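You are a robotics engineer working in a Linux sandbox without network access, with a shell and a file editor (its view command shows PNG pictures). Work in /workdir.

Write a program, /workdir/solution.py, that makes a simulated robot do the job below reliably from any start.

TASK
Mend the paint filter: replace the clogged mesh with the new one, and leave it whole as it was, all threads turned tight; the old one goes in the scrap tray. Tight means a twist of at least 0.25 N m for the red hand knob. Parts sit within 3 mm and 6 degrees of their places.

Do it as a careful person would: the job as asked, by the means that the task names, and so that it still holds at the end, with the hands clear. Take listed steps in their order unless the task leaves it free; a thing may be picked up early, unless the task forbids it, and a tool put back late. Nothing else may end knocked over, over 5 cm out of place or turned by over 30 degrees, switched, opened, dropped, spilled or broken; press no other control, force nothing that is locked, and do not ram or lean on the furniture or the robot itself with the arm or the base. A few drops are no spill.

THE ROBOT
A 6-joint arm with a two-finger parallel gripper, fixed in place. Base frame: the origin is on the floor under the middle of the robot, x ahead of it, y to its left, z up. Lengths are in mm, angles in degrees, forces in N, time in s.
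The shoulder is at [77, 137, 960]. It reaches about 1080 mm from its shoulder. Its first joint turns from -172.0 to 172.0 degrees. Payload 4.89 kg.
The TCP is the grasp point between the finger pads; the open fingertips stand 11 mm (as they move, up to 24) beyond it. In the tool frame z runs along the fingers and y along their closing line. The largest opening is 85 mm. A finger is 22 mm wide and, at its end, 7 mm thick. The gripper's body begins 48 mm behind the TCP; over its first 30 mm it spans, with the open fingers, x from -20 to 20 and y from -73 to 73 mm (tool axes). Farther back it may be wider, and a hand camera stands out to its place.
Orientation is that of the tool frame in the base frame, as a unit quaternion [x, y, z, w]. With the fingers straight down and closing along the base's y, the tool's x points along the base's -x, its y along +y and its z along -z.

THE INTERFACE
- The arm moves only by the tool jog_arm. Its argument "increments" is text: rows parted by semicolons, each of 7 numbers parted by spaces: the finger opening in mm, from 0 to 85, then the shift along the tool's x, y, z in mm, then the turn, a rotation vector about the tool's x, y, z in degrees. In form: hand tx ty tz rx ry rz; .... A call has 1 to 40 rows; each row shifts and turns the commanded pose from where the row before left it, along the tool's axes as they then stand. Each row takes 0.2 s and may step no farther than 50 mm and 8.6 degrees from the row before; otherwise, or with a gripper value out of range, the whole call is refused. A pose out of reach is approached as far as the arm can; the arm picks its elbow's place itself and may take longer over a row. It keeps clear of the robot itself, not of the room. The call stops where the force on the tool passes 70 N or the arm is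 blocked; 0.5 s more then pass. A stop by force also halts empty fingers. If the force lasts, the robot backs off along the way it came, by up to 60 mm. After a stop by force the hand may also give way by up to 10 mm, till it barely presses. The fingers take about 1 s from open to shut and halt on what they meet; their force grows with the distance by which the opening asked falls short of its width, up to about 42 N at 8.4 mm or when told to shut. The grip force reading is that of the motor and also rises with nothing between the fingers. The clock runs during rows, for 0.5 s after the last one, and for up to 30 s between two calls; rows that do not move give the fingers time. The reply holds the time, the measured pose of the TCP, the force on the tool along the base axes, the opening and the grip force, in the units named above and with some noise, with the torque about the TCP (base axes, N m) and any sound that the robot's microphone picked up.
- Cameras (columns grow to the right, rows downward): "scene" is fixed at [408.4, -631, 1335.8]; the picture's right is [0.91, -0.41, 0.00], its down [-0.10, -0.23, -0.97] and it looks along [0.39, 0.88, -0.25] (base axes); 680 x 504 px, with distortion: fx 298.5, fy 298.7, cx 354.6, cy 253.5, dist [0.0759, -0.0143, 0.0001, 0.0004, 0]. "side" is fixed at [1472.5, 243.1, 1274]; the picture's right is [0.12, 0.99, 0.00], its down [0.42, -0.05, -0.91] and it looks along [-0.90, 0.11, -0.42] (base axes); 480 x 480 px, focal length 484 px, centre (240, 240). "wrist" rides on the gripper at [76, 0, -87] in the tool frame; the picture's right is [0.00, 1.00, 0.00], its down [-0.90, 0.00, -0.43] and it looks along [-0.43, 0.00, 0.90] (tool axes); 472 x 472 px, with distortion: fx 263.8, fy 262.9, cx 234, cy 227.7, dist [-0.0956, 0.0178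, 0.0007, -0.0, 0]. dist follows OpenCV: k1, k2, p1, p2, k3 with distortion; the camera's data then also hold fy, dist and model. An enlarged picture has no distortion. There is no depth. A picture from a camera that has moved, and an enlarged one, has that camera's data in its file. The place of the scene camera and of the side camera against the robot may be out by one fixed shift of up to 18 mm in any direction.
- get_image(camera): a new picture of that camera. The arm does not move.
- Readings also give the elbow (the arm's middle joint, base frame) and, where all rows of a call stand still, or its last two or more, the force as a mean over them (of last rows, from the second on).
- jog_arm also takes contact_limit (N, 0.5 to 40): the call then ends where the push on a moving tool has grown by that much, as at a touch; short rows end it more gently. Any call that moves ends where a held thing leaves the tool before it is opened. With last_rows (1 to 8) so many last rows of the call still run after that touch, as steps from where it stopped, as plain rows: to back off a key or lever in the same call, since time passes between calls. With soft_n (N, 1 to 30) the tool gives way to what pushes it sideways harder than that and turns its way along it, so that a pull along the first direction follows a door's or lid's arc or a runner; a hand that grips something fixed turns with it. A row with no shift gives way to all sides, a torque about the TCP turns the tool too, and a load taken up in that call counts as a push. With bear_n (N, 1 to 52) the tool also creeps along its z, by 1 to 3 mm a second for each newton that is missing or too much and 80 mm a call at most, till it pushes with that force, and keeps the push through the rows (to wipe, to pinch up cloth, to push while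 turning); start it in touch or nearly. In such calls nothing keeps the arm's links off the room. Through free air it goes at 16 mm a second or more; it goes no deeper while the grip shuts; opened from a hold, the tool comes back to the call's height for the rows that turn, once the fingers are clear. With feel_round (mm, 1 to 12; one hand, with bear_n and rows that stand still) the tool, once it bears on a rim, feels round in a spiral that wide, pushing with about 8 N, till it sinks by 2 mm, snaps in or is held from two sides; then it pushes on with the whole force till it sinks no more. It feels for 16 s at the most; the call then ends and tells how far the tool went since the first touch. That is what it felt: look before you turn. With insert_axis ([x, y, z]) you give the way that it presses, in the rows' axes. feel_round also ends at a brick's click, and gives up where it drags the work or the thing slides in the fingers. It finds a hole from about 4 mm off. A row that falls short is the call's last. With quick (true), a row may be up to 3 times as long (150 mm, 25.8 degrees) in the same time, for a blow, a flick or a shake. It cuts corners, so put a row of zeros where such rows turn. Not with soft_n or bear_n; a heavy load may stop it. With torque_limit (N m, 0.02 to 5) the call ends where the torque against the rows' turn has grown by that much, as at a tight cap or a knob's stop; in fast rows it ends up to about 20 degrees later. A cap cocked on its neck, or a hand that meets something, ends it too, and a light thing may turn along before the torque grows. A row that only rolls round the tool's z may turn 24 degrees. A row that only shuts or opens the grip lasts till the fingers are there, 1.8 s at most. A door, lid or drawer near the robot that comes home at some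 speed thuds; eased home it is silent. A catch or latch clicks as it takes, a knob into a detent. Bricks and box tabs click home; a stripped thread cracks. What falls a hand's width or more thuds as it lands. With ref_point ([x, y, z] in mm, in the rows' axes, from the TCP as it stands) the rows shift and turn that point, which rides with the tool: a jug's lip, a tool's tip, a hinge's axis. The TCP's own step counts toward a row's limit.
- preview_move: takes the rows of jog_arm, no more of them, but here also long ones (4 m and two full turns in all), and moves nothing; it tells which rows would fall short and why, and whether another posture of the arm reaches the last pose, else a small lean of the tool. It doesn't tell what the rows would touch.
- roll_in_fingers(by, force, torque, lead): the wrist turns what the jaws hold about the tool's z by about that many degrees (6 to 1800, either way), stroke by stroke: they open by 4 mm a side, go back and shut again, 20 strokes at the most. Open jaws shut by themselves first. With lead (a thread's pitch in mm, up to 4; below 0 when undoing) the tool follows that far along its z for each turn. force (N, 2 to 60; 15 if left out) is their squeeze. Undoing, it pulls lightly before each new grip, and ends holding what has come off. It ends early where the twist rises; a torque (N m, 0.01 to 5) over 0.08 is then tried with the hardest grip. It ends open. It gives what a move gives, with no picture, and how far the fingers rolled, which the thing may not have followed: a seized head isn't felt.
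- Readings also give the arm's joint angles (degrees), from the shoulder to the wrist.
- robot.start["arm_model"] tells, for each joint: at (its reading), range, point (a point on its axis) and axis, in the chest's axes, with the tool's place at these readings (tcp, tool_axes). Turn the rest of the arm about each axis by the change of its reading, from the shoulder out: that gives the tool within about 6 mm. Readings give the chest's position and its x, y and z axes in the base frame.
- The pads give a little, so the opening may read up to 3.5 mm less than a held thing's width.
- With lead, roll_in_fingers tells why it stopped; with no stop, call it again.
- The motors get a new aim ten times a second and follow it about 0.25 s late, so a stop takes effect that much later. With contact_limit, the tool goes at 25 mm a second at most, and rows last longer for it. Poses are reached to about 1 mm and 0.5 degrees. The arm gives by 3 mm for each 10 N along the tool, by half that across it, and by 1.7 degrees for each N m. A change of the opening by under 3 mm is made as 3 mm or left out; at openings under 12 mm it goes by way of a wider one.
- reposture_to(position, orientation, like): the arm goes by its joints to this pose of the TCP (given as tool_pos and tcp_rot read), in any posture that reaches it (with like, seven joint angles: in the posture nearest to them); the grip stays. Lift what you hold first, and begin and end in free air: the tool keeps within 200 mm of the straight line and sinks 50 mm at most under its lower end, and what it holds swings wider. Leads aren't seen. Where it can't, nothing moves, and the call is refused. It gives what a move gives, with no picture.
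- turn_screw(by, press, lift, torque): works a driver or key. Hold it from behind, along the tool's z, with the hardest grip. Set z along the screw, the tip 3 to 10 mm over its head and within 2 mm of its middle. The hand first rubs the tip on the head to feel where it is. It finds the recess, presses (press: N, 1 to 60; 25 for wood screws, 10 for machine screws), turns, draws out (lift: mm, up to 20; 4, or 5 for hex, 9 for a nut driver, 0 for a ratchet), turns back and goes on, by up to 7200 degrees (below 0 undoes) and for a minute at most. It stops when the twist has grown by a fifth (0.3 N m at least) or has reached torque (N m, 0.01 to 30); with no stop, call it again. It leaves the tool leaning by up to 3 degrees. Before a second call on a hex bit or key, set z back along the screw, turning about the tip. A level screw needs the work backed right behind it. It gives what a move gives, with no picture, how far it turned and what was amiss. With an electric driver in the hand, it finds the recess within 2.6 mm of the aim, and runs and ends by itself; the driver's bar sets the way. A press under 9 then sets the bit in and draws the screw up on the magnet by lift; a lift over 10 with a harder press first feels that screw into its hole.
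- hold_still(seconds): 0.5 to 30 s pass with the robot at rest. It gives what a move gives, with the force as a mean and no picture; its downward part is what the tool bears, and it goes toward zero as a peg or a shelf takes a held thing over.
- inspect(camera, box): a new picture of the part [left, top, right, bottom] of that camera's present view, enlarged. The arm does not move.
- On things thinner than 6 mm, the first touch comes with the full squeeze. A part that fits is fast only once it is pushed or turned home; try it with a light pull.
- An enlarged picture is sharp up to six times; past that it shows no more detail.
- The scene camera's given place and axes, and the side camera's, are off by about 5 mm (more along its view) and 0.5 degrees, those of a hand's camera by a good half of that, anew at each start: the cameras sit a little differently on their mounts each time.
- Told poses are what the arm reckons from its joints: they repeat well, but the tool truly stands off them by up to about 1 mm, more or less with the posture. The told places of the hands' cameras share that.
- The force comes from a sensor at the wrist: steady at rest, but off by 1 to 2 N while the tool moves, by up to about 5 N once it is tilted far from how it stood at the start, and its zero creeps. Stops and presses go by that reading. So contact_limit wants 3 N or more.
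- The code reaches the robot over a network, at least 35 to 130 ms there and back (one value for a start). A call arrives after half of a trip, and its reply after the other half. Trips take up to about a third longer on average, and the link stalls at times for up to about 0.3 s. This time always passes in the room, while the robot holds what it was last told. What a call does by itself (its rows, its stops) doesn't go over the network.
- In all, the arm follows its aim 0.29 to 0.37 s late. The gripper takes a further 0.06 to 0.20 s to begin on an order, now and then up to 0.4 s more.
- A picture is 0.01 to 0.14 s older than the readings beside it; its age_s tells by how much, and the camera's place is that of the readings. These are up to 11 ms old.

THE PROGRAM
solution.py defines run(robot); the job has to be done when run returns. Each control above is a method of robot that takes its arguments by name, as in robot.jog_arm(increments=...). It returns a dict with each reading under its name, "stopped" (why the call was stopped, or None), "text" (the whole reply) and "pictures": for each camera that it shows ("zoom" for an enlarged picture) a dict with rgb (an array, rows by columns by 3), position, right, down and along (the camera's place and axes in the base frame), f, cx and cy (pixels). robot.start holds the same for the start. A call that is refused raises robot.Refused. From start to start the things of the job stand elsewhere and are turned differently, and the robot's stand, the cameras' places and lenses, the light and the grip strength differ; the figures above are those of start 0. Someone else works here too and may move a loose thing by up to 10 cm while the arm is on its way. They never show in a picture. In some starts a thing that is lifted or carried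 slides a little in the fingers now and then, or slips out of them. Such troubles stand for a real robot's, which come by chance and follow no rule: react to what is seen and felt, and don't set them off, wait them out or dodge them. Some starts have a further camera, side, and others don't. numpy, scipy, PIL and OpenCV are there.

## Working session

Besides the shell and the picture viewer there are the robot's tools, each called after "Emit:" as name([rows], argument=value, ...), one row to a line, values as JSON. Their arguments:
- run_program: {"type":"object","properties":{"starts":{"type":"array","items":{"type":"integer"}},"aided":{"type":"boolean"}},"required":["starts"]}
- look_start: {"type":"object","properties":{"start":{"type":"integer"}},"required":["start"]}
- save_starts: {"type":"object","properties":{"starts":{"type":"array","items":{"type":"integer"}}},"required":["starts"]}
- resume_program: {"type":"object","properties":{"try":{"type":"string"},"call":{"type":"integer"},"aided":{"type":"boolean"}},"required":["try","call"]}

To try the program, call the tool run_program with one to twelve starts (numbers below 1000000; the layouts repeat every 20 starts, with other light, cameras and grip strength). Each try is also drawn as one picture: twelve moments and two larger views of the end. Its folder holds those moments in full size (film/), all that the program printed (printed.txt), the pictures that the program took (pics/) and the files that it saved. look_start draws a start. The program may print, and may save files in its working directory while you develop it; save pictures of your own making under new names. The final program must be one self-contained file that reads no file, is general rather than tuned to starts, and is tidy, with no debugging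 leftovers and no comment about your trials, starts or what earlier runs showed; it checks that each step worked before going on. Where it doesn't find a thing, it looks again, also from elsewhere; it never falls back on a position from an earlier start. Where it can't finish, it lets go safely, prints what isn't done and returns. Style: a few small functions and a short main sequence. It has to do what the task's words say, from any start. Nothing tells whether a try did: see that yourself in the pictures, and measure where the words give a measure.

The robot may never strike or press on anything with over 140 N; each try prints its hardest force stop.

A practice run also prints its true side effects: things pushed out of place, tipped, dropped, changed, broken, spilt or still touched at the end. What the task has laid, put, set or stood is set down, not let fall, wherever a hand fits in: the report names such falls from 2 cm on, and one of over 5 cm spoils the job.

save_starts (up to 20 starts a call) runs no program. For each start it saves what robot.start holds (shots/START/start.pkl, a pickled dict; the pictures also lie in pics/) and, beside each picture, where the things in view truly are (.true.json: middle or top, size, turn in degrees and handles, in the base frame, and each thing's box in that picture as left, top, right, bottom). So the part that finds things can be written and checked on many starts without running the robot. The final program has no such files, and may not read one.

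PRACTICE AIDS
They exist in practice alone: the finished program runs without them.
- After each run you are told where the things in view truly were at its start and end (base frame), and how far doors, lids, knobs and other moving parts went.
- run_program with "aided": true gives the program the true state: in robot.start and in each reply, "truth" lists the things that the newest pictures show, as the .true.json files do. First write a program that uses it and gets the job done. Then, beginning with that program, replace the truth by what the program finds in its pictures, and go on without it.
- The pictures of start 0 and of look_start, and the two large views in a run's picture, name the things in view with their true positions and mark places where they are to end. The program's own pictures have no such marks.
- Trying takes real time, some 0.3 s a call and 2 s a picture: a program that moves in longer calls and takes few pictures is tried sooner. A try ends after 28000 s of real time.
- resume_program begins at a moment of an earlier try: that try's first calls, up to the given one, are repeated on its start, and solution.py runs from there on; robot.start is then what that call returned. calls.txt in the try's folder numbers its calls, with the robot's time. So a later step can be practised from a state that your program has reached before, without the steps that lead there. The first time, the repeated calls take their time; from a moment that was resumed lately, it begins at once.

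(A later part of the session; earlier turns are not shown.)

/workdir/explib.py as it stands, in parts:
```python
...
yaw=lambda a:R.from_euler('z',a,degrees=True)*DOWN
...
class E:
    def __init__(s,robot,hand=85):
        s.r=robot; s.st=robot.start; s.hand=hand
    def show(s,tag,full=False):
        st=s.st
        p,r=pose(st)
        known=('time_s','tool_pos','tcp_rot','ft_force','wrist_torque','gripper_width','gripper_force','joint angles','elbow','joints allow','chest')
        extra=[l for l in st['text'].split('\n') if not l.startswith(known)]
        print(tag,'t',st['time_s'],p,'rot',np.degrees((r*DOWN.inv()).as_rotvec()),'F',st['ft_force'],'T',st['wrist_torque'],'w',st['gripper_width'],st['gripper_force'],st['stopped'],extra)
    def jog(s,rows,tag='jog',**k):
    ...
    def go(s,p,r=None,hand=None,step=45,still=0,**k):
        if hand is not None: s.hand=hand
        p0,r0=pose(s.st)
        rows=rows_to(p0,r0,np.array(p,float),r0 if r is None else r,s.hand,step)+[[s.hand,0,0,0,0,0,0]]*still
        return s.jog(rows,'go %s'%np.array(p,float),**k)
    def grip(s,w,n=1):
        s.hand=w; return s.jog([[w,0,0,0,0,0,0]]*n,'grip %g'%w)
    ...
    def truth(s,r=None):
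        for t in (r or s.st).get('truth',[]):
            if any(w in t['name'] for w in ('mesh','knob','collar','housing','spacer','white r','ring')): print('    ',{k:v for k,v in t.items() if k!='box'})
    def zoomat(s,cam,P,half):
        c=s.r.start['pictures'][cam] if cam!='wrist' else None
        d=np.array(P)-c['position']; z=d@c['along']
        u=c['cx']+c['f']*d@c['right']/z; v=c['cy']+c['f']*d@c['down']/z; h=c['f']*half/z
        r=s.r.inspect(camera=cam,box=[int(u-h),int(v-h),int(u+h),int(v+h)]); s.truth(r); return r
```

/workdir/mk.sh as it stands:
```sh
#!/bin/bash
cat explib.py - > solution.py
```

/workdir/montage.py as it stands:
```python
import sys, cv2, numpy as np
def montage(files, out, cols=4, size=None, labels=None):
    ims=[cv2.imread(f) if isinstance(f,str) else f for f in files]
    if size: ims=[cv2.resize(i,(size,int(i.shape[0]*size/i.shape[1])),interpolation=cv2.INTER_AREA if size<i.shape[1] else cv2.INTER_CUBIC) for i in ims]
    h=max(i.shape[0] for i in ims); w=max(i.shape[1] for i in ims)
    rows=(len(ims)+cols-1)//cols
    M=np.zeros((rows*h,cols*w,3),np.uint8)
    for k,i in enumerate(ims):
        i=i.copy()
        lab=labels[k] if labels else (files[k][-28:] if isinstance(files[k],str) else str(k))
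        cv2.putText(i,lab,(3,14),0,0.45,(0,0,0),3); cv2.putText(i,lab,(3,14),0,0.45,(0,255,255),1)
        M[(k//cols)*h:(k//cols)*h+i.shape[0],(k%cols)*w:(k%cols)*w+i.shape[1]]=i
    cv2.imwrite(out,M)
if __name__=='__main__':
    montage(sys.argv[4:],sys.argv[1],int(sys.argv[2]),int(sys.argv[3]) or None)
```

View /workdir/tmp/m.png

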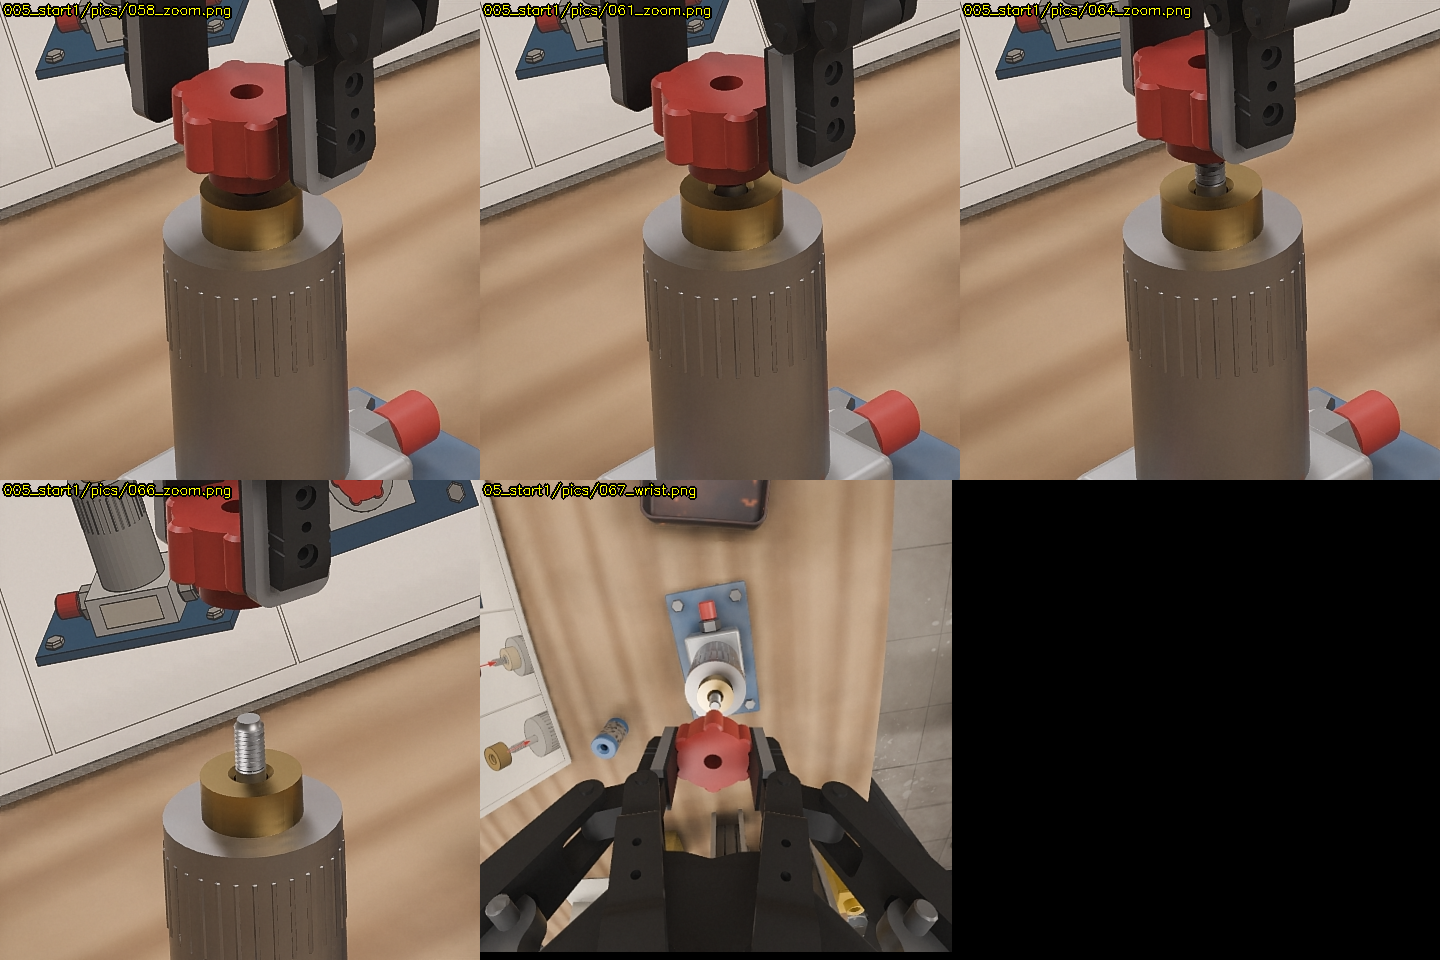

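```bash
cd /workdir; ./mk.sh <<'EOF'
def run(robot):
    e=E(robot,hand=20)
    def put(x,y,z,w):
        e.go([660,375,1000],yaw(0))
        e.go([x,y,1000],yaw(0))
        e.go([x,y,z+15],yaw(0))
        e.go([x,y,z-10],yaw(0),step=2,contact_limit=3)
        e.grip(w)
        e.go([x,y,1000],yaw(0))
        e.go([660,375,1000],yaw(0))
    put(560,260,767,55)
    e.go([660,375,930],yaw(0),hand=45)
    e.truth(robot.get_image(camera='wrist'))
    e.go([660,375,841+2+24.5],yaw(0))
    e.grip(15)
    e.go([660,375,910],yaw(0),step=8)
    e.zoomat('side',[660,375,860],60)
    put(630,255,735+26.5,45)
    e.go([660,375,930],yaw(0),hand=70)
    e.truth(robot.get_image(camera='wrist'))
    e.go([660,375,840],yaw(0))
    e.grip(30)
    e.go([660,375,960],yaw(0),step=8)
    e.zoomat('side',[660,375,830],70)
    e.truth(robot.get_image(camera='wrist'))
    put(710,255,735+73,70)
    e.go([660,375,930],yaw(0),hand=50)
    e.truth(robot.get_image(camera='wrist'))
    e.zoomat('side',[660,375,820],70)
    e.zoomat('side',[640,255,760],100)
EOF
```

```text
(no output)
```

Emit:
resume_program(try="005_start1", call=51, aided=true)

```text
start 1: the program crashed; ended at 298 s after 12 calls; force stops 0; side effects: pf seal is still touched; picture: runs/006_start1/film.png
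truly, at the start (base frame, mm): new mesh middle [589.0, 519.0, 760.0], turned -92.0 degrees; filter housing middle [660.0, 375.0, 804.0], turned 0.0 degrees; brass seal collar middle [660.0, 375.0, 847.0], turned 0.0 degrees; red hand knob middle [660.0, 375.0, 865.0], turned 0.0 degrees; scrap tray top [852.0, 349.0, 739.0], turned -14.0 degrees
truly, at the end (base frame, mm): new mesh middle [589.0, 519.0, 760.0], turned -92.0 degrees; filter housing middle [660.0, 375.0, 804.0], turned 0.0 degrees; brass seal collar middle [660.0, 376.0, 888.0], turned 0.0 degrees; red hand knob middle [560.0, 261.0, 747.0], turned 0.0 degrees; scrap tray top [852.0, 349.0, 739.0], turned -14.0 degrees; scrap tray middle [852.0, 349.0, 750.0], turned -14.0 degrees; steel upright middle [400.0, 400.0, 827.0], turned 0.0 degrees; steel upright middle [400.0, 310.0, 827.0], turned 0.0 degrees; leaflet middle [766.0, 674.0, 868.0], turned -7.0 degrees; rock wool slab middle [355.0, 510.0, 826.0], turned 0.0 degrees; black leakage switch middle [978.0, 330.0, 772.0], turned 0.0 degrees; white blanking piece middle [965.0, 470.0, 746.0], turned 0.0 degrees; steel upright middle [310.0, 400.0, 827.0], turned 0.0 degrees; steel upright middle [310.0, 310.0, 827.0], turned 0.0 degrees; upright socket box middle [305.0, 238.0, 790.0], turned 0.0 degrees; orange surge cartridge middle [1015.0, 250.0, 760.0], turned 0.0 degrees
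560. 260. 757.] t 287.2 [560.2 260.8 765.8] rot [0.11 0.11 0.11] F [-0.1, 0.1, 0.9] T [0.0, -0.05, 0.02] w 36.5 36.7 stopped in row 11: the force on the tool changed by as much as was asked; the commanded pose now lies on the row's line, as far along as the tool got ["stopped in row 11: the force on the tool changed by as much as was asked; the commanded pose now lies on the row's line, as far along as the tool got"]
grip 55 t 288.5 [560.2 260.8 765.8] rot [0.11 0.11 0.11] F [-0.3, 0.0, 0.5] T [0.0, -0.05, 0.01] w 55.5 0.1 None ['mean force: [-0.24, 0.12, 0.48]']
go [ 560.  260. 1000.] t 290.4 [559.3 260.3 999.9] rot [ 0.    0.   -0.34] F [-0.2, 0.2, 0.1] T [-0.03, -0.02, -0.02] w 55.5 0.0 None []
go [ 660.  375. 1000.] t 291.9 [659.7 375.1 999.5] rot [-0.23  0.11  0.11] F [-0.2, -0.2, -0.1] T [0.03, -0.04, -0.02] w 55.5 0.1 None []
go [660. 375. 930.] t 293.7 [660.2 375.1 930.2] rot [ 0.23 -0.34  0.  ] F [-0.2, 0.1, -0.3] T [-0.01, -0.01, 0.0] w 44.8 0.0 None []
     {'name': 'new mesh', 'centre': [589.0, 519.0, 760.0], 'size': [30.0, 30.0, 50.0], 'yaw': -92.0, 'tilt': 0, 'foot_top_z': [735.0, 785.0]}
     {'name': 'filter housing', 'centre': [660.0, 375.0, 804.0], 'size': [48.0, 48.0, 74.0], 'yaw': 0.0, 'tilt': 0, 'foot_top_z': [767.0, 841.0]}
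     {'name': 'brass seal collar', 'centre': [660.0, 375.0, 847.0], 'size': [27.0, 27.0, 12.0], 'yaw': 0.0, 'tilt': 0, 'foot_top_z': [841.0, 853.0]}
     {'name': 'red hand knob', 'centre': [560.0, 261.0, 747.0], 'size': [41.0, 36.0, 24.0], 'yaw': 0.0, 'tilt': 0, 'foot_top_z': [735.0, 759.0]}
go [660.  375.  867.5] t 294.9 [659.9 374.7 867.7] rot [-0.11  0.    0.11] F [-0.3, 0.2, 0.2] T [-0.02, -0.02, 0.01] w 44.8 0.1 None []
grip 15 t 296.4 [659.9 374.6 867.8] rot [-0.11  0.    0.  ] F [-0.2, 0.3, 0.4] T [-0.03, -0.01, 0.01] w 27.0 36.6 None ['mean force: [-0.27, 0.3, 0.44]']
go [660. 375. 910.] t 298.3 [659.7 375.8 909.1] rot [-0.11  0.    0.  ] F [-0.1, 0.2, -0.9] T [-0.03, 0.0, -0.01] w 27.0 36.3 None []
Traceback (most recent call last):
  File "solution.py", line 62, in run
    e.zoomat('side',[660,375,860],60)
    ~~~~~~~~^^^^^^^^^^^^^^^^^^^^^^^^^
  File "solution.py", line 42, in zoomat
    c=s.r.start['pictures'][cam] if cam!='wrist' else None
      ~~~~~~~~~~~~~~~~~~~~~^^^^^
KeyError: 'side'
```

```bash
cd /workdir; python3 - <<'EOF'
s=open('explib.py').read()
s=s.replace("c=s.r.start['pictures'][cam] if cam!='wrist' else None","""if cam=='wrist' or cam not in s.cams: s.cams[cam]=s.r.get_image(camera=cam)['pictures'][cam]
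        c=s.cams[cam]""").replace("s.hand=hand\n    def show","s.hand=hand; s.cams=dict(robot.start.get('pictures') or {})\n    def show")
s=s.replace("""if any(w in t['name'] for w in ('mesh','knob','collar','housing','spacer','white r','ring')): print('    ',{k:v for k,v in t.items() if k!='box'})""","""if any(w in t['name'] for w in ('mesh','knob','collar','housing','spacer','white r','ring','bush','cap')): print('    ',t['name'],t.get('centre'),t.get('size'),t.get('yaw'),t.get('tilt'),t.get('foot_top_z'))""")
s=s.replace("st['stopped'],extra)","(st['stopped'] or '')[:60],[x for x in extra if not x.startswith('stopped in')])")
open('explib.py','w').write(s)
EOF
tail -3 runs/006_start1/calls.txt
./mk.sh <<'EOF'
def run(robot):
    e=E(robot,hand=15)
    def put(x,y,z,w):
        e.go([660,375,1000],yaw(0))
        e.go([x,y,1000],yaw(0))
        e.go([x,y,z+15],yaw(0))
        e.go([x,y,z-10],yaw(0),step=2,contact_limit=3)
        e.grip(w)
        e.go([x,y,1000],yaw(0))
        e.go([660,375,1000],yaw(0))
    e.zoomat('side',[660,375,860],60)
    put(630,255,735+26.5,45)
    e.go([660,375,930],yaw(0),hand=70)
    e.truth(robot.get_image(camera='wrist'))
    e.go([660,375,840],yaw(0))
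    e.grip(30)
    e.go([660,375,960],yaw(0),step=8)
    e.zoomat('side',[660,375,830],70)
    e.truth(robot.get_image(camera='wrist'))
    put(710,255,735+73,70)
    e.go([660,375,930],yaw(0),hand=50)
    e.truth(robot.get_image(camera='wrist'))
    e.zoomat('side',[660,375,820],70)
    e.zoomat('side',[640,255,760],100)
EOF
```

```text
61 294.9 s jog_arm
62 296.4 s jog_arm
63 298.3 s jog_arm
```

Emit:
resume_program(try="006_start1", call=63, aided=true)

```text
start 1: the program crashed; ended at 332 s after 27 calls; force stops 0; side effects: none; picture: runs/007_start1/film.png
truly, at the start (base frame, mm): new mesh middle [589.0, 519.0, 760.0], turned -92.0 degrees; filter housing middle [660.0, 375.0, 804.0], turned 0.0 degrees; brass seal collar middle [660.0, 375.0, 847.0], turned 0.0 degrees; red hand knob middle [660.0, 375.0, 865.0], turned 0.0 degrees; scrap tray top [852.0, 349.0, 739.0], turned -14.0 degrees
truly, at the end (base frame, mm): new mesh middle [589.0, 519.0, 760.0], turned -92.0 degrees; white pressure ring middle [660.0, 375.0, 825.0], turned 0.0 degrees; filter housing middle [710.0, 255.0, 772.0], turned 0.0 degrees; brass seal collar middle [630.0, 255.0, 741.0], turned 0.0 degrees; red hand knob middle [560.0, 261.0, 747.0], turned 0.0 degrees; clogged mesh middle [660.0, 375.0, 792.0], turned 0.0 degrees; scrap tray top [852.0, 349.0, 739.0], turned -14.0 degrees; scrap tray middle [852.0, 349.0, 750.0], turned -14.0 degrees; steel upright middle [400.0, 400.0, 827.0], turned 0.0 degrees; steel upright middle [400.0, 310.0, 827.0], turned 0.0 degrees; leaflet middle [766.0, 674.0, 868.0], turned -7.0 degrees; rock wool slab middle [355.0, 510.0, 826.0], turned 0.0 degrees; black leakage switch middle [978.0, 330.0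, 772.0], turned 0.0 degrees; white blanking piece middle [965.0, 470.0, 746.0], turned 0.0 degrees; steel upright middle [310.0, 400.0, 827.0], turned 0.0 degrees; steel upright middle [310.0, 310.0, 827.0], turned 0.0 degrees
.1, -1.2] T [0.0, -0.04, 0.0] w 47.1 36.8  []
go [710. 255. 798.] t 326.3 [710.2 254.9 807.8] rot [0.23 0.11 0.11] F [-0.5, 0.2, -0.1] T [-0.07, -0.05, -0.02] w 47.1 37.0 stopped in row 10: the force on the tool changed by as much  []
grip 70 t 327.6 [710.2 254.9 807.8] rot [0.23 0.11 0.11] F [-0.1, 0.3, -0.2] T [-0.04, -0.01, 0.0] w 70.3 0.0  ['mean force: [-0.22, 0.21, -0.08]']
go [ 710.  255. 1000.] t 329.3 [710.5 254.9 999.7] rot [ 0.    0.11 -0.46] F [-0.1, 0.0, -0.7] T [0.0, -0.01, 0.0] w 70.3 0.1  []
go [ 660.  375. 1000.] t 330.6 [659.5 375.3 999.5] rot [-0.11  0.23  0.  ] F [-0.1, -0.4, -0.1] T [0.07, -0.01, -0.01] w 70.3 0.1  []
go [660. 375. 930.] t 331.7 [660.4 374.8 930.2] rot [ 0.23 -0.11  0.11] F [-0.1, 0.0, 0.0] T [0.01, -0.02, 0.02] w 50.5 0.1  []
     new mesh [589.0, 519.0, 760.0] [30.0, 30.0, 50.0] -92.0 0 [735.0, 785.0]
     white pressure ring [660.0, 375.0, 825.0] [28.0, 28.0, 16.0] 0.0 0 [817.0, 833.0]
     filter housing [710.0, 255.0, 772.0] [48.0, 48.0, 74.0] 0.0 0 [735.0, 809.0]
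     brass seal collar [630.0, 255.0, 741.0] [27.0, 27.0, 12.0] 0.0 0 [735.0, 747.0]
     red hand knob [560.0, 261.0, 747.0] [41.0, 36.0, 24.0] 0.0 0 [735.0, 759.0]
     clogged mesh [660.0, 375.0, 792.0] [30.0, 30.0, 50.0] 0.0 0 [767.0, 817.0]
     new mesh [589.0, 519.0, 760.0] [30.0, 30.0, 50.0] -92.0 0 [735.0, 785.0]
     white pressure ring [660.0, 375.0, 825.0] [28.0, 28.0, 16.0] 0.0 0 [817.0, 833.0]
     filter housing [710.0, 255.0, 772.0] [48.0, 48.0, 74.0] 0.0 0 [735.0, 809.0]
     brass seal collar [630.0, 255.0, 741.0] [27.0, 27.0, 12.0] 0.0 0 [735.0, 747.0]
     red hand knob [560.0, 261.0, 747.0] [41.0, 36.0, 24.0] 0.0 0 [735.0, 759.0]
     clogged mesh [660.0, 375.0, 792.0] [30.0, 30.0, 50.0] 0.0 0 [767.0, 817.0]
Traceback (most recent call last):
  File "solution.py", line 70, in run
    e.zoomat('side',[640,255,760],100)
    ~~~~~~~~^^^^^^^^^^^^^^^^^^^^^^^^^^
  File "solution.py", line 46, in zoomat
    r=s.r.inspect(camera=cam,box=[int(u-h),int(v-h),int(u+h),int(v+h)]); s.truth(r); return r
Refused: 506 is not a number from 0 to 480
```

```bash
cd /workdir; grep -v "^     " runs/007_start1/printed.txt | head -30; tail -3 runs/007_start1/calls.txt;  python3 montage.py tmp/m.png 3 0 $(ls runs/007_start1/pics/*.png | tail -6)
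```

```text
go [ 660.  375. 1000.] t 299.8 [ 660.6  374.7 1000. ] rot [-0.11  0.    0.  ] F [-0.4, 0.2, -0.8] T [-0.03, -0.04, 0.01] w 27.0 36.5  []
go [ 630.  255. 1000.] t 301.1 [630.1 255.  999.7] rot [0.23 0.34 0.  ] F [0.2, 0.2, -0.5] T [0.0, 0.05, 0.0] w 27.0 37.3  []
go [630.  255.  776.5] t 302.8 [630.9 255.5 776.9] rot [ 0.   -0.34  0.  ] F [-0.1, 0.0, -0.5] T [0.01, 0.0, 0.0] w 27.0 36.9  []
go [630.  255.  751.5] t 305.4 [630.4 255.  761.7] rot [ 0.   -0.23  0.  ] F [-0.2, 0.3, 0.3] T [-0.04, 0.0, 0.01] w 27.0 37.0 stopped in row 10: the force on the tool changed by as much  []
grip 45 t 306.7 [630.4 255.1 761.7] rot [ 0.   -0.23  0.  ] F [-0.3, 0.6, 0.3] T [-0.07, -0.03, 0.01] w 44.8 0.1  ['mean force: [-0.3, 0.25, 0.33]']
go [ 630.  255. 1000.] t 308.6 [ 630.5  254.9 1000.2] rot [0.   0.11 0.  ] F [0.1, 0.2, -0.8] T [-0.01, 0.05, 0.01] w 44.8 0.1  []
go [ 660.  375. 1000.] t 310.1 [660.  375.3 999.4] rot [-0.11  0.23  0.11] F [-0.4, -0.1, 0.1] T [0.03, -0.07, 0.0] w 44.8 0.1  []
go [660. 375. 930.] t 311.2 [660.2 375.2 930.2] rot [0.23 0.   0.  ] F [-0.4, 0.4, 0.0] T [-0.04, -0.05, 0.01] w 69.9 0.0  []
go [660. 375. 840.] t 312.6 [659.8 374.7 839.7] rot [-0.34 -0.11  0.11] F [-0.2, -0.3, -0.2] T [0.07, -0.02, 0.01] w 69.9 0.1  []
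grip 30 t 314.1 [659.8 374.8 839.5] rot [-0.34 -0.11  0.11] F [-0.8, 0.0, 0.3] T [0.07, -0.06, 0.0] w 47.1 36.7  ['mean force: [-0.56, -0.02, 0.25]']
go [660. 375. 960.] t 318.0 [659.5 374.4 960. ] rot [0.11 0.11 0.11] F [0.0, 0.3, -1.6] T [-0.04, 0.0, 0.0] w 47.1 36.5  []
go [ 660.  375. 1000.] t 319.1 [660.4 375.  999.8] rot [ 0.11  0.11 -0.46] F [-0.5, -0.1, -1.7] T [0.03, -0.07, 0.0] w 47.1 36.2  []
go [ 710.  255. 1000.] t 321.3 [ 709.8  255.4 1000.4] rot [-0.11 -0.23  0.11] F [0.0, 0.2, -1.6] T [-0.04, 0.02, -0.01] w 47.1 37.1  []
go [710. 255. 823.] t 323.6 [710.3 255.3 822.2] rot [-0.11 -0.23  0.11] F [-0.3, 0.1, -1.2] T [0.0, -0.04, 0.0] w 47.1 36.8  []
go [710. 255. 798.] t 326.3 [710.2 254.9 807.8] rot [0.23 0.11 0.11] F [-0.5, 0.2, -0.1] T [-0.07, -0.05, -0.02] w 47.1 37.0 stopped in row 10: the force on the tool changed by as much  []
grip 70 t 327.6 [710.2 254.9 807.8] rot [0.23 0.11 0.11] F [-0.1, 0.3, -0.2] T [-0.04, -0.01, 0.0] w 70.3 0.0  ['mean force: [-0.22, 0.21, -0.08]']
go [ 710.  255. 1000.] t 329.3 [710.5 254.9 999.7] rot [ 0.    0.11 -0.46] F [-0.1, 0.0, -0.7] T [0.0, -0.01, 0.0] w 70.3 0.1  []
go [ 660.  375. 1000.] t 330.6 [659.5 375.3 999.5] rot [-0.11  0.23  0.  ] F [-0.1, -0.4, -0.1] T [0.07, -0.01, -0.01] w 70.3 0.1  []
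go [660. 375. 930.] t 331.7 [660.4 374.8 930.2] rot [ 0.23 -0.11  0.11] F [-0.1, 0.0, 0.0] T [0.01, -0.02, 0.02] w 50.5 0.1  []
Traceback (most recent call last):
  File "solution.py", line 70, in run
    e.zoomat('side',[640,255,760],100)
    ~~~~~~~~^^^^^^^^^^^^^^^^^^^^^^^^^^
  File "solution.py", line 46, in zoomat
    r=s.r.inspect(camera=cam,box=[int(u-h),int(v-h),int(u+h),int(v+h)]); s.truth(r); return r
87 331.7 s jog_arm
88 331.8 s get_image
89 331.9 s inspect
```

View /workdir/tmp/m.png

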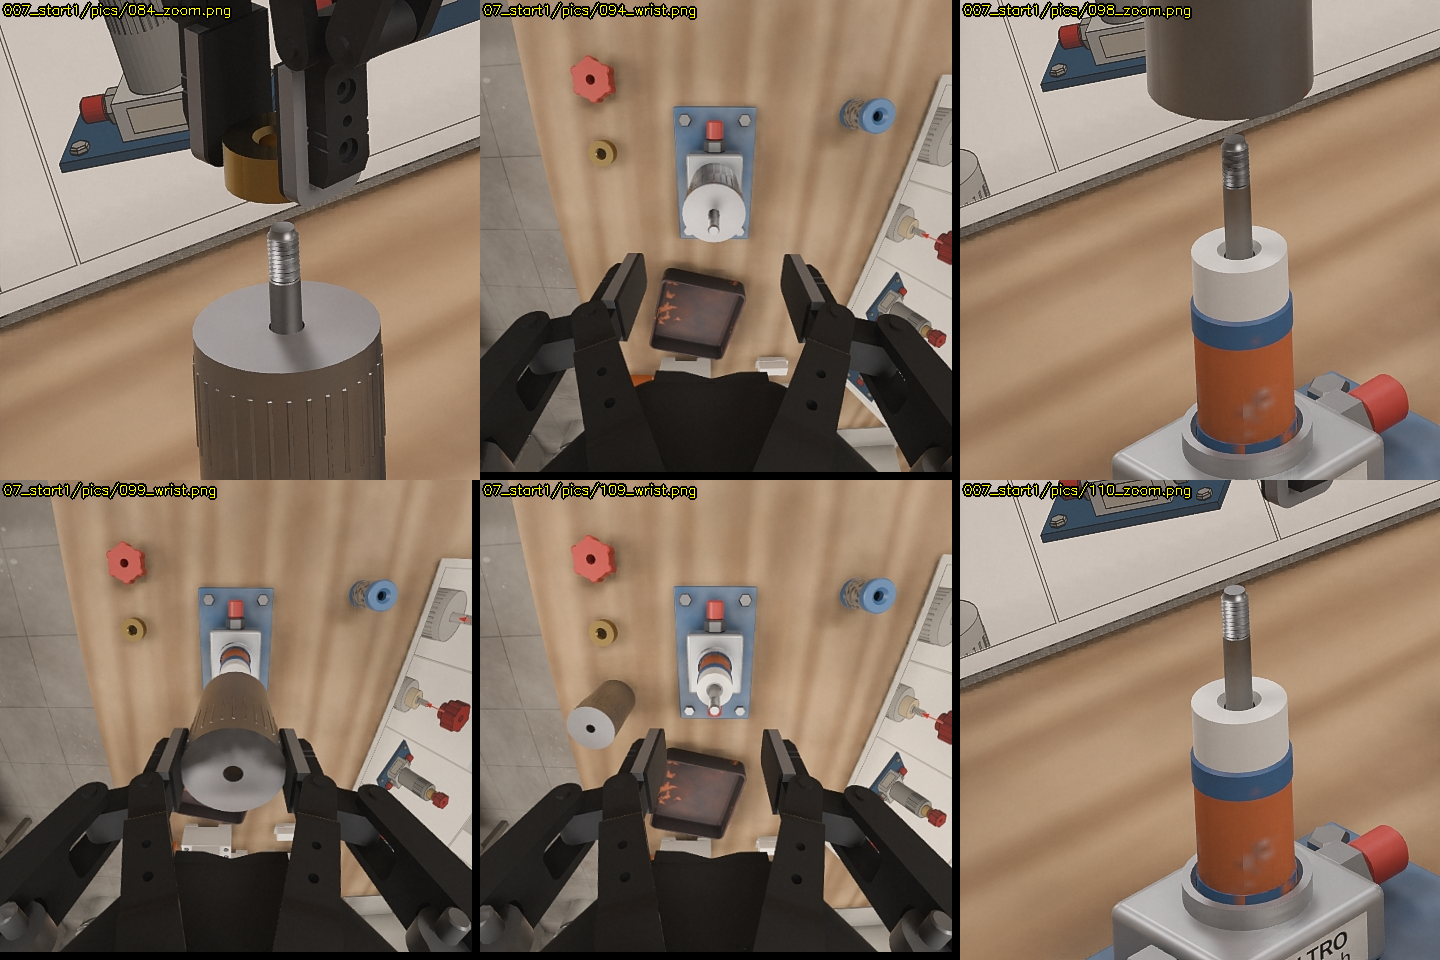

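```bash
cd /workdir; python3 - <<'EOF'
s=open('explib.py').read()
s=s.replace("box=[int(u-h),int(v-h),int(u+h),int(v+h)]","box=[int(np.clip(q,0,c['rgb'].shape[1-i%2])) for i,q in enumerate([u-h,v-h,u+h,v+h])]")
open('explib.py','w').write(s)
EOF
./mk.sh <<'EOF'
def run(robot):
    e=E(robot,hand=50)
    def put(x,y,z,w):
        e.go([660,375,970],yaw(0))
        e.go([x,y,970],yaw(0))
        e.go([x,y,z+15],yaw(0))
        e.go([x,y,z-10],yaw(0),step=2,contact_limit=3)
        e.grip(w)
        e.go([x,y,970],yaw(0))
    def take(x,y,z,w0,w):
        e.go([x,y,970],yaw(0),hand=w0)
        e.go([x,y,z+30],yaw(0))
        e.go([x,y,z],yaw(0),step=5,contact_limit=4)
        e.grip(w)
        e.go([x,y,z+60],yaw(0),step=8)
        e.go([x,y,970],yaw(0))
    def fit(ztop,z,w,dx=0,dy=0):
        e.go([660+dx,375+dy,970],yaw(0))
        e.go([660+dx,375+dy,ztop+4],yaw(0))
        e.zoomat('side',[660,375,870],50)
        robot.get_image(camera='wrist')
        e.go([660+dx,375+dy,z-4],yaw(0),step=4,contact_limit=4)
        e.grip(w)
        e.go([660,375,970],yaw(0))
        e.zoomat('side',[660,375,830],70)
    take(660,375,817+2+24.5,45,15)
    put(500,300,735+26.5,45)
    take(660,375,829,45,15)
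    e.go([660,375,970],yaw(0))
    e.zoomat('side',[660,375,800],70)
    robot.get_image(camera='wrist')
    put(852,349,739+62,45)
    take(589,519,735+62,50,15)
    fit(870+62,829,45)
    take(500,300,735+26.5,50,15)
    fit(870+26.5,817+26.5,45)
    take(710,255,735+73,70,30)
    fit(870+73,840,65)
    take(630,255,735+26.5,50,15)
    fit(870+26.5,841+26.5,45)
EOF
```

```text
(no output)
```

Emit:
resume_program(try="007_start1", call=87, aided=true)

```text
start 1: the program ran to its end; ended at 456 s after 84 calls; force stops 0; side effects: ws stud0 tipped; ws stud1 tipped; ws stud0 was pushed out of place; ws stud1 was pushed out of place; picture: runs/008_start1/film.png
truly, at the start (base frame, mm): new mesh middle [589.0, 519.0, 760.0], turned -92.0 degrees; filter housing middle [660.0, 375.0, 804.0], turned 0.0 degrees; brass seal collar middle [660.0, 375.0, 847.0], turned 0.0 degrees; red hand knob middle [660.0, 375.0, 865.0], turned 0.0 degrees; scrap tray top [852.0, 349.0, 739.0], turned -14.0 degrees
truly, at the end (base frame, mm): new mesh middle [661.0, 375.0, 792.0], turned -92.0 degrees; white pressure ring middle [660.0, 375.0, 825.0], turned -1.0 degrees; filter housing middle [660.0, 375.0, 804.0], turned -1.0 degrees; brass seal collar middle [660.0, 375.0, 847.0], turned 0.0 degrees; red hand knob middle [560.0, 261.0, 747.0], turned 0.0 degrees; clogged mesh middle [851.0, 350.0, 764.0], turned -1.0 degrees; scrap tray top [852.0, 349.0, 739.0], turned -14.0 degrees; scrap tray middle [852.0, 349.0, 750.0], turned -14.0 degrees; steel upright middle [400.0, 400.0, 827.0], turned 0.0 degrees; leaflet middle [766.0, 674.0, 868.0], turned -7.0 degrees; rock wool slab middle [355.0, 510.0, 826.0], turned 0.0 degrees; black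 leakage switch middle [978.0, 330.0, 772.0], turned 0.0 degrees; steel upright middle [310.0, 400.0, 827.0], turned 0.0 degrees; white blanking piece middle [965.0, 470.0, 746.0], turned 0.0 degrees; steel upright middle [309.0, 278.0, 787.0], turned -83.0 degrees; upright socket box middle [305.0, 230.0, 790.0], turned 1.0 degrees
970.] t 439.4 [628.7 255.9 970.8] rot [ 0.23  0.34 -0.23] F [-0.3, 0.1, 0.0] T [-0.02, -0.01, -0.01] w 50.5 0.1  []
go [630.  255.  791.5] t 440.9 [630.5 254.2 791. ] rot [-0.23  0.23 -0.23] F [-0.3, 0.0, 0.1] T [0.03, -0.02, -0.01] w 50.5 0.0  []
go [630.  255.  761.5] t 442.8 [630.4 255.  762.5] rot [ 0.11 -0.34  0.34] F [0.0, 0.2, 0.2] T [-0.03, 0.02, 0.0] w 50.5 0.1  []
grip 15 t 444.3 [630.4 254.9 762.5] rot [ 0.11 -0.34  0.34] F [-0.2, 0.2, 0.2] T [-0.03, 0.0, 0.01] w 27.0 36.8  ['mean force: [-0.1, 0.18, 0.16]']
go [630.  255.  821.5] t 446.6 [630.  254.9 821.4] rot [-0.23  0.11 -0.23] F [-0.4, 0.0, -1.2] T [0.01, -0.04, -0.01] w 27.0 37.2  []
go [630. 255. 970.] t 448.1 [629.2 254.8 970.2] rot [0.34 0.11 0.34] F [0.0, 0.3, -0.8] T [-0.04, 0.02, 0.0] w 27.0 36.5  []
go [660. 375. 970.] t 449.4 [661.1 375.3 969.2] rot [ 0.   -0.34 -0.23] F [0.1, 0.1, -1.3] T [0.0, 0.02, 0.0] w 27.0 37.0  []
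go [660.  375.  900.5] t 450.5 [659.  374.5 900.6] rot [-0.34  0.   -0.23] F [-0.1, 0.2, -0.2] T [-0.02, 0.0, -0.01] w 27.0 37.3  []
     new mesh [661.0, 375.0, 792.0] [30.0, 30.0, 50.0] -92.0 0 [767.0, 817.0]
     white pressure ring [660.0, 375.0, 825.0] [28.0, 28.0, 16.0] -1.0 0 [817.0, 833.0]
     filter housing [660.0, 375.0, 804.0] [48.0, 48.0, 74.0] -1.0 0 [767.0, 841.0]
     brass seal collar [659.0, 374.0, 879.0] [27.0, 27.0, 12.0] -1.0 1 [873.0, 885.0]
     red hand knob [560.0, 261.0, 747.0] [41.0, 36.0, 24.0] 0.0 0 [735.0, 759.0]
     clogged mesh [851.0, 350.0, 764.0] [30.0, 30.0, 50.0] -1.0 0 [739.0, 789.0]
go [660.  375.  863.5] t 453.4 [660.4 374.9 868.4] rot [0.11 0.34 0.34] F [-0.3, -0.1, 0.4] T [0.04, -0.07, 0.02] w 27.0 36.6 stopped in row 10: the force on the tool changed by as much  []
grip 45 t 454.8 [660.4 374.9 868.4] rot [0.23 0.34 0.34] F [-0.4, -0.3, 0.0] T [0.05, -0.04, 0.02] w 44.8 0.1  ['mean force: [-0.35, -0.1, 0.09]']
go [660. 375. 970.] t 456.2 [659.5 375.1 970.5] rot [-0.23 -0.11 -0.23] F [-0.2, -0.2, -0.1] T [0.02, 0.0, 0.0] w 44.8 0.1  []
     new mesh [661.0, 375.0, 792.0] [30.0, 30.0, 50.0] -92.0 0 [767.0, 817.0]
     white pressure ring [660.0, 375.0, 825.0] [28.0, 28.0, 16.0] -1.0 0 [817.0, 833.0]
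     filter housing [660.0, 375.0, 804.0] [48.0, 48.0, 74.0] -1.0 0 [767.0, 841.0]
     brass seal collar [660.0, 375.0, 847.0] [27.0, 27.0, 12.0] 0.0 0 [841.0, 853.0]
     red hand knob [560.0, 261.0, 747.0] [41.0, 36.0, 24.0] 0.0 0 [735.0, 759.0]
     clogged mesh [851.0, 350.0, 764.0] [30.0, 30.0, 50.0] -1.0 0 [739.0, 789.0]
```

```bash
cd /workdir; grep -v "^     " runs/008_start1/printed.txt | cut -c1-190; tail -3 runs/008_start1/calls.txt;  python3 montage.py tmp/m.png 5 320 $(ls runs/008_start1/pics/*.png | tail -15)
```

```text
go [660. 375. 970.] t 332.1 [660.2 375.  970.7] rot [ 0.34 -0.11  0.11] F [-0.2, 0.1, -0.4] T [-0.01, -0.01, -0.03] w 45.6 0.1  []
go [660.  375.  873.5] t 333.4 [659.5 374.3 873.2] rot [0.11 0.23 0.11] F [-0.2, 0.1, 0.4] T [-0.01, -0.03, 0.01] w 45.6 0.1  []
go [660.  375.  843.5] t 335.3 [660.1 374.7 843.1] rot [-0.34 -0.11  0.11] F [-0.2, 0.3, 0.4] T [-0.03, -0.05, 0.0] w 45.6 0.1  []
grip 15 t 336.9 [660.1 374.7 843.1] rot [-0.34 -0.11  0.11] F [-0.5, 0.4, 0.5] T [-0.05, -0.06, 0.0] w 28.1 36.9  ['mean force: [-0.31, 0.24, 0.43]']
go [660.  375.  903.5] t 339.2 [660.3 375.4 903.2] rot [-0.34 -0.11  0.11] F [-0.4, 0.1, -0.5] T [-0.01, -0.05, -0.01] w 28.1 36.5  []
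go [660. 375. 970.] t 340.3 [659.9 374.5 969.8] rot [ 0.11  0.34 -0.46] F [-0.6, 0.1, -0.6] T [-0.01, -0.08, -0.02] w 28.1 36.7  []
go [660. 375. 970.] t 341.2 [660.  374.6 969.8] rot [ 0.46 -0.11  0.11] F [-0.3, 0.4, -0.7] T [-0.05, -0.05, -0.02] w 28.1 37.1  []
go [500. 300. 970.] t 342.9 [499.9 299.8 970.2] rot [-0.23  0.    0.11] F [-0.3, 0.2, -0.6] T [-0.02, -0.02, 0.0] w 28.1 37.3  []
go [500.  300.  776.5] t 344.6 [500.7 300.4 777. ] rot [-0.11 -0.11  0.11] F [-0.5, 0.5, 0.0] T [-0.06, -0.06, 0.0] w 28.1 36.9  []
go [500.  300.  751.5] t 347.2 [499.9 300.5 760.8] rot [-0.11  0.    0.11] F [-0.4, 0.2, 0.2] T [-0.01, -0.07, 0.0] w 28.1 37.0 stopped in row 10: the force on the tool changed by as much  [
grip 45 t 348.5 [499.9 300.5 760.8] rot [-0.11  0.    0.11] F [-0.3, 0.2, 0.2] T [-0.01, -0.04, 0.01] w 44.8 0.0  ['mean force: [-0.44, 0.2, 0.21]']
go [500. 300. 970.] t 350.2 [499.7 299.2 969.5] rot [ 0.23 -0.11 -0.34] F [-0.7, 0.3, -0.4] T [-0.02, -0.08, -0.03] w 44.8 0.0  []
go [660. 375. 970.] t 351.7 [660.  375.7 969.5] rot [-0.23  0.34  0.23] F [-0.5, 0.3, -0.4] T [-0.02, -0.06, 0.01] w 44.8 0.1  []
go [660. 375. 859.] t 353.1 [660.  375.  860.1] rot [ 0.23  0.   -0.34] F [-0.2, 0.6, 0.0] T [-0.08, -0.03, -0.01] w 44.8 0.1  []
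go [660. 375. 829.] t 355.2 [660.5 375.2 828.4] rot [0.11 0.   0.23] F [-0.3, 0.0, 0.2] T [-0.01, -0.03, 0.0] w 44.8 0.0  []
grip 15 t 356.7 [660.5 375.2 828.7] rot [0.11 0.   0.23] F [0.0, 0.1, 0.8] T [-0.02, 0.0, 0.01] w 30.0 36.8  ['mean force: [-0.27, -0.04, 0.56]']
go [660. 375. 889.] t 359.0 [659.6 374.8 888.9] rot [0.23 0.   0.23] F [-0.5, -0.1, -0.7] T [0.02, -0.08, -0.01] w 30.0 37.3  []
go [660. 375. 970.] t 360.1 [659.  375.7 970.1] rot [-0.34 -0.34 -0.34] F [-0.2, 0.3, -0.1] T [-0.03, -0.02, -0.01] w 30.0 36.8  []
go [660. 375. 970.] t 361.0 [660.6 375.1 969.8] rot [0.23 0.   0.23] F [-0.2, 0.1, -0.1] T [-0.01, -0.04, 0.0] w 30.0 37.3  []
go [660. 375. 970.] t 362.2 [659.8 374.8 970. ] rot [-0.11  0.34 -0.34] F [-0.4, 0.0, -0.3] T [0.0, -0.05, -0.01] w 30.0 37.0  []
go [852. 349. 970.] t 364.3 [852.5 349.5 970.5] rot [ 0.   -0.46  0.23] F [-0.2, 0.0, -0.6] T [0.02, -0.03, -0.01] w 30.0 36.9  []
go [852. 349. 816.] t 365.8 [851.  349.5 815.8] rot [-0.11  0.11  0.23] F [-0.4, 0.1, -0.4] T [-0.01, -0.05, 0.0] w 30.0 37.2  []
go [852. 349. 791.] t 368.5 [851.8 349.4 800.8] rot [-0.11  0.11 -0.34] F [-0.1, 0.4, 0.6] T [-0.04, -0.03, 0.0] w 30.0 37.1 stopped in row 11: the force on the tool changed by as much  []
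grip 45 t 369.9 [851.8 349.4 800.8] rot [-0.11  0.11 -0.34] F [-0.4, 0.1, 0.5] T [0.0, -0.05, 0.0] w 44.5 0.1  ['mean force: [-0.29, 0.2, 0.49]']
go [852. 349. 970.] t 371.4 [851.6 348.6 970. ] rot [0.46 0.11 0.23] F [-0.4, 0.1, -0.6] T [0.0, -0.05, 0.0] w 44.5 0.0  []
go [589. 519. 970.] t 374.4 [590.8 519.1 969. ] rot [-0.34  0.11 -0.34] F [-0.5, -0.4, -0.2] T [0.07, -0.07, -0.01] w 50.5 0.0  []
go [589. 519. 827.] t 376.9 [589.4 518.9 826.6] rot [-0.23 -0.23  0.11] F [-0.4, 0.3, 0.1] T [-0.04, -0.05, 0.01] w 50.5 0.2  []
go [589. 519. 797.] t 378.8 [588.1 519.2 796.9] rot [0.23 0.11 0.11] F [-0.3, 0.3, -0.3] T [-0.03, -0.03, 0.0] w 50.5 0.1  []
grip 15 t 380.3 [588.1 519.2 797. ] rot [0.23 0.11 0.11] F [-0.4, 0.0, -0.3] T [-0.01, -0.04, 0.01] w 30.0 37.3  ['mean force: [-0.37, 0.07, -0.12]']
go [589. 519. 857.] t 382.6 [589.4 519.3 857. ] rot [0.23 0.11 0.11] F [-0.2, -0.2, -0.7] T [0.04, -0.01, -0.01] w 30.0 36.6  []
go [589. 519. 970.] t 383.9 [588.1 519.2 969.8] rot [-0.23 -0.23  0.11] F [-0.6, 0.0, -0.5] T [0.02, -0.07, -0.01] w 30.0 36.3  []
go [660. 375. 970.] t 385.6 [659.7 374.5 970.6] rot [ 0.   -0.11 -0.34] F [-0.6, 0.5, -0.3] T [-0.08, -0.06, 0.0] w 30.0 36.8  []
go [660. 375. 936.] t 386.5 [659.6 374.7 935.5] rot [0.   0.   0.23] F [-0.6, 0.2, 0.3] T [-0.03, -0.06, 0.0] w 30.0 36.9  []
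go [660. 375. 825.] t 393.1 [660.  375.1 829.1] rot [-0.11  0.11  0.23] F [0.0, 0.3, 0.4] T [-0.01, 0.02, 0.01] w 30.0 37.1 stopped in row 28: the force on the tool changed by as much  []
grip 45 t 394.4 [660.  375.1 829.1] rot [-0.11  0.11  0.23] F [0.2, 0.1, 0.1] T [-0.01, 0.04, 0.01] w 45.6 0.1  ['mean force: [0.0, 0.17, 0.22]']
go [660. 375. 970.] t 395.9 [659.1 374.6 970.3] rot [-0.11  0.11 -0.34] F [-0.1, 0.1, -0.7] T [-0.02, 0.01, -0.03] w 45.6 0.0  []
go [500. 300. 970.] t 397.5 [500.6 299.4 969. ] rot [ 0.34 -0.34  0.23] F [0.3, 0.1, 0.1] T [0.0, 0.07, 0.0] w 50.9 0.0  []
go [500.  300.  791.5] t 399.1 [499.  300.1 791.1] rot [-0.11  0.46 -0.34] F [0.0, 0.0, 0.2] T [0.01, 0.0, 0.01] w 50.5 0.0  []
go [500.  300.  761.5] t 401.0 [500.1 300.7 761.6] rot [-0.23 -0.23  0.34] F [-0.1, 0.1, 0.2] T [0.01, 0.01, 0.0] w 50.5 0.1  []
grip 15 t 402.5 [500.1 300.7 761.8] rot [-0.11 -0.34  0.34] F [0.0, 0.0, 0.3] T [0.02, 0.01, -0.01] w 28.1 37.2  ['mean force: [-0.06, 0.01, 0.29]']
go [500.  300.  821.5] t 404.8 [500.2 299.9 821.5] rot [-0.11  0.34 -0.23] F [-0.4, 0.3, -0.6] T [-0.04, -0.03, -0.01] w 28.1 37.2  []
go [500. 300. 970.] t 406.3 [498.9 299.3 970.3] rot [ 0.23 -0.11 -0.23] F [-0.4, 0.1, -0.8] T [0.0, -0.03, 0.0] w 28.1 36.7  []
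go [660. 375. 970.] t 407.8 [659.7 376.2 970.3] rot [ 0.11 -0.11  0.23] F [-0.3, 0.4, -0.9] T [-0.04, -0.05, -0.01] w 28.1 36.5  []
go [660.  375.  900.5] t 408.9 [660.8 373.9 900.2] rot [ 0.11 -0.11  0.23] F [-0.2, 0.3, -0.3] T [-0.03, -0.02, 0.0] w 28.1 36.9  []
go [660.  375.  839.5] t 412.3 [659.8 375.2 857.1] rot [-0.23  0.   -0.23] F [0.7, -0.1, -1.2] T [0.02, -0.05, -0.01] w 28.1 37.0 stopped in row 13: the force on the tool changed by as much 
grip 45 t 413.4 [659.9 375.2 857.2] rot [-0.23  0.   -0.23] F [-0.4, 0.0, -0.6] T [0.01, -0.04, 0.0] w 44.8 0.1  ['mean force: [-0.3, -0.07, -0.67]']
go [660. 375. 970.] t 414.9 [659.4 374.9 970.6] rot [-0.23  0.    0.11] F [-0.4, 0.0, -0.5] T [0.02, -0.03, -0.01] w 44.8 0.0  []
go [710. 255. 970.] t 417.1 [709.8 256.1 969.5] rot [0.11 0.11 0.34] F [-0.2, 0.2, -0.2] T [-0.01, -0.03, 0.0] w 70.7 0.2  []
go [710. 255. 838.] t 419.3 [710.5 254.7 837.6] rot [ 0.11  0.11 -0.23] F [-0.8, 0.5, 0.0] T [-0.06, -0.1, -0.01] w 70.7 0.2  []
go [710. 255. 808.] t 421.2 [709.9 254.  808.8] rot [ 0.11  0.11 -0.23] F [-0.1, 0.0, 0.3] T [0.0, 0.0, -0.01] w 70.7 0.2  []
grip 30 t 422.8 [709.8 254.1 809. ] rot [-0.11 -0.11 -0.23] F [0.5, 0.2, 1.0] T [0.05, -0.01, -0.01] w 47.1 36.4  ['mean force: [0.23, 0.03, 0.64]']
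go [710. 255. 868.] t 425.1 [710.  255.3 868.4] rot [-0.23 -0.11  0.34] F [-0.3, 0.3, -1.7] T [-0.04, -0.03, 0.0] w 47.1 36.3  []
go [710. 255. 970.] t 426.4 [709.9 254.1 970. ] rot [ 0.23  0.23 -0.23] F [-0.4, -0.1, -1.5] T [0.0, -0.05, -0.01] w 47.1 36.8  []
go [660. 375. 970.] t 428.6 [660.  375.5 968.8] rot [ 0.   -0.11  0.23] F [-0.5, -0.2, -1.4] T [0.03, -0.06, 0.02] w 47.1 36.7  []
go [660. 375. 947.] t 429.5 [660.3 374.7 946.3] rot [ 0.   -0.11 -0.46] F [0.1, 0.3, -1.4] T [-0.04, 0.04, 0.01] w 47.1 36.9  []
go [660. 375. 836.] t 434.5 [659.9 374.6 872.4] rot [ 0.   -0.11  0.23] F [-0.2, 0.0, -2.0] T [0.01, -0.02, -0.01] w 47.1 37.0 stopped in row 21: the force on the tool changed by as much  []
grip 65 t 435.8 [659.9 374.6 872.3] rot [ 0.   -0.11  0.23] F [-0.3, 0.1, -0.5] T [-0.01, -0.03, -0.01] w 65.7 0.0  ['mean force: [-0.31, 0.08, -0.82]']
go [660. 375. 970.] t 437.1 [660.7 374.9 970. ] rot [ 0.   -0.23  0.23] F [-0.4, -0.1, -0.6] T [0.01, -0.04, -0.03] w 65.7 0.0  []
go [630. 255. 970.] t 439.4 [628.7 255.9 970.8] rot [ 0.23  0.34 -0.23] F [-0.3, 0.1, 0.0] T [-0.02, -0.01, -0.01] w 50.5 0.1  []
go [630.  255.  791.5] t 440.9 [630.5 254.2 791. ] rot [-0.23  0.23 -0.23] F [-0.3, 0.0, 0.1] T [0.03, -0.02, -0.01] w 50.5 0.0  []
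go [630.  255.  761.5] t 442.8 [630.4 255.  762.5] rot [ 0.11 -0.34  0.34] F [0.0, 0.2, 0.2] T [-0.03, 0.02, 0.0] w 50.5 0.1  []
grip 15 t 444.3 [630.4 254.9 762.5] rot [ 0.11 -0.34  0.34] F [-0.2, 0.2, 0.2] T [-0.03, 0.0, 0.01] w 27.0 36.8  ['mean force: [-0.1, 0.18, 0.16]']
go [630.  255.  821.5] t 446.6 [630.  254.9 821.4] rot [-0.23  0.11 -0.23] F [-0.4, 0.0, -1.2] T [0.01, -0.04, -0.01] w 27.0 37.2  []
go [630. 255. 970.] t 448.1 [629.2 254.8 970.2] rot [0.34 0.11 0.34] F [0.0, 0.3, -0.8] T [-0.04, 0.02, 0.0] w 27.0 36.5  []
go [660. 375. 970.] t 449.4 [661.1 375.3 969.2] rot [ 0.   -0.34 -0.23] F [0.1, 0.1, -1.3] T [0.0, 0.02, 0.0] w 27.0 37.0  []
go [660.  375.  900.5] t 450.5 [659.  374.5 900.6] rot [-0.34  0.   -0.23] F [-0.1, 0.2, -0.2] T [-0.02, 0.0, -0.01] w 27.0 37.3  []
go [660.  375.  863.5] t 453.4 [660.4 374.9 868.4] rot [0.11 0.34 0.34] F [-0.3, -0.1, 0.4] T [0.04, -0.07, 0.02] w 27.0 36.6 stopped in row 10: the force on the tool changed by as much  []
grip 45 t 454.8 [660.4 374.9 868.4] rot [0.23 0.34 0.34] F [-0.4, -0.3, 0.0] T [0.05, -0.04, 0.02] w 44.8 0.1  ['mean force: [-0.35, -0.1, 0.09]']
go [660. 375. 970.] t 456.2 [659.5 375.1 970.5] rot [-0.23 -0.11 -0.23] F [-0.2, -0.2, -0.1] T [0.02, 0.0, 0.0] w 44.8 0.1  []
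169 454.8 s jog_arm
170 456.2 s jog_arm
171 456.2 s inspect
```

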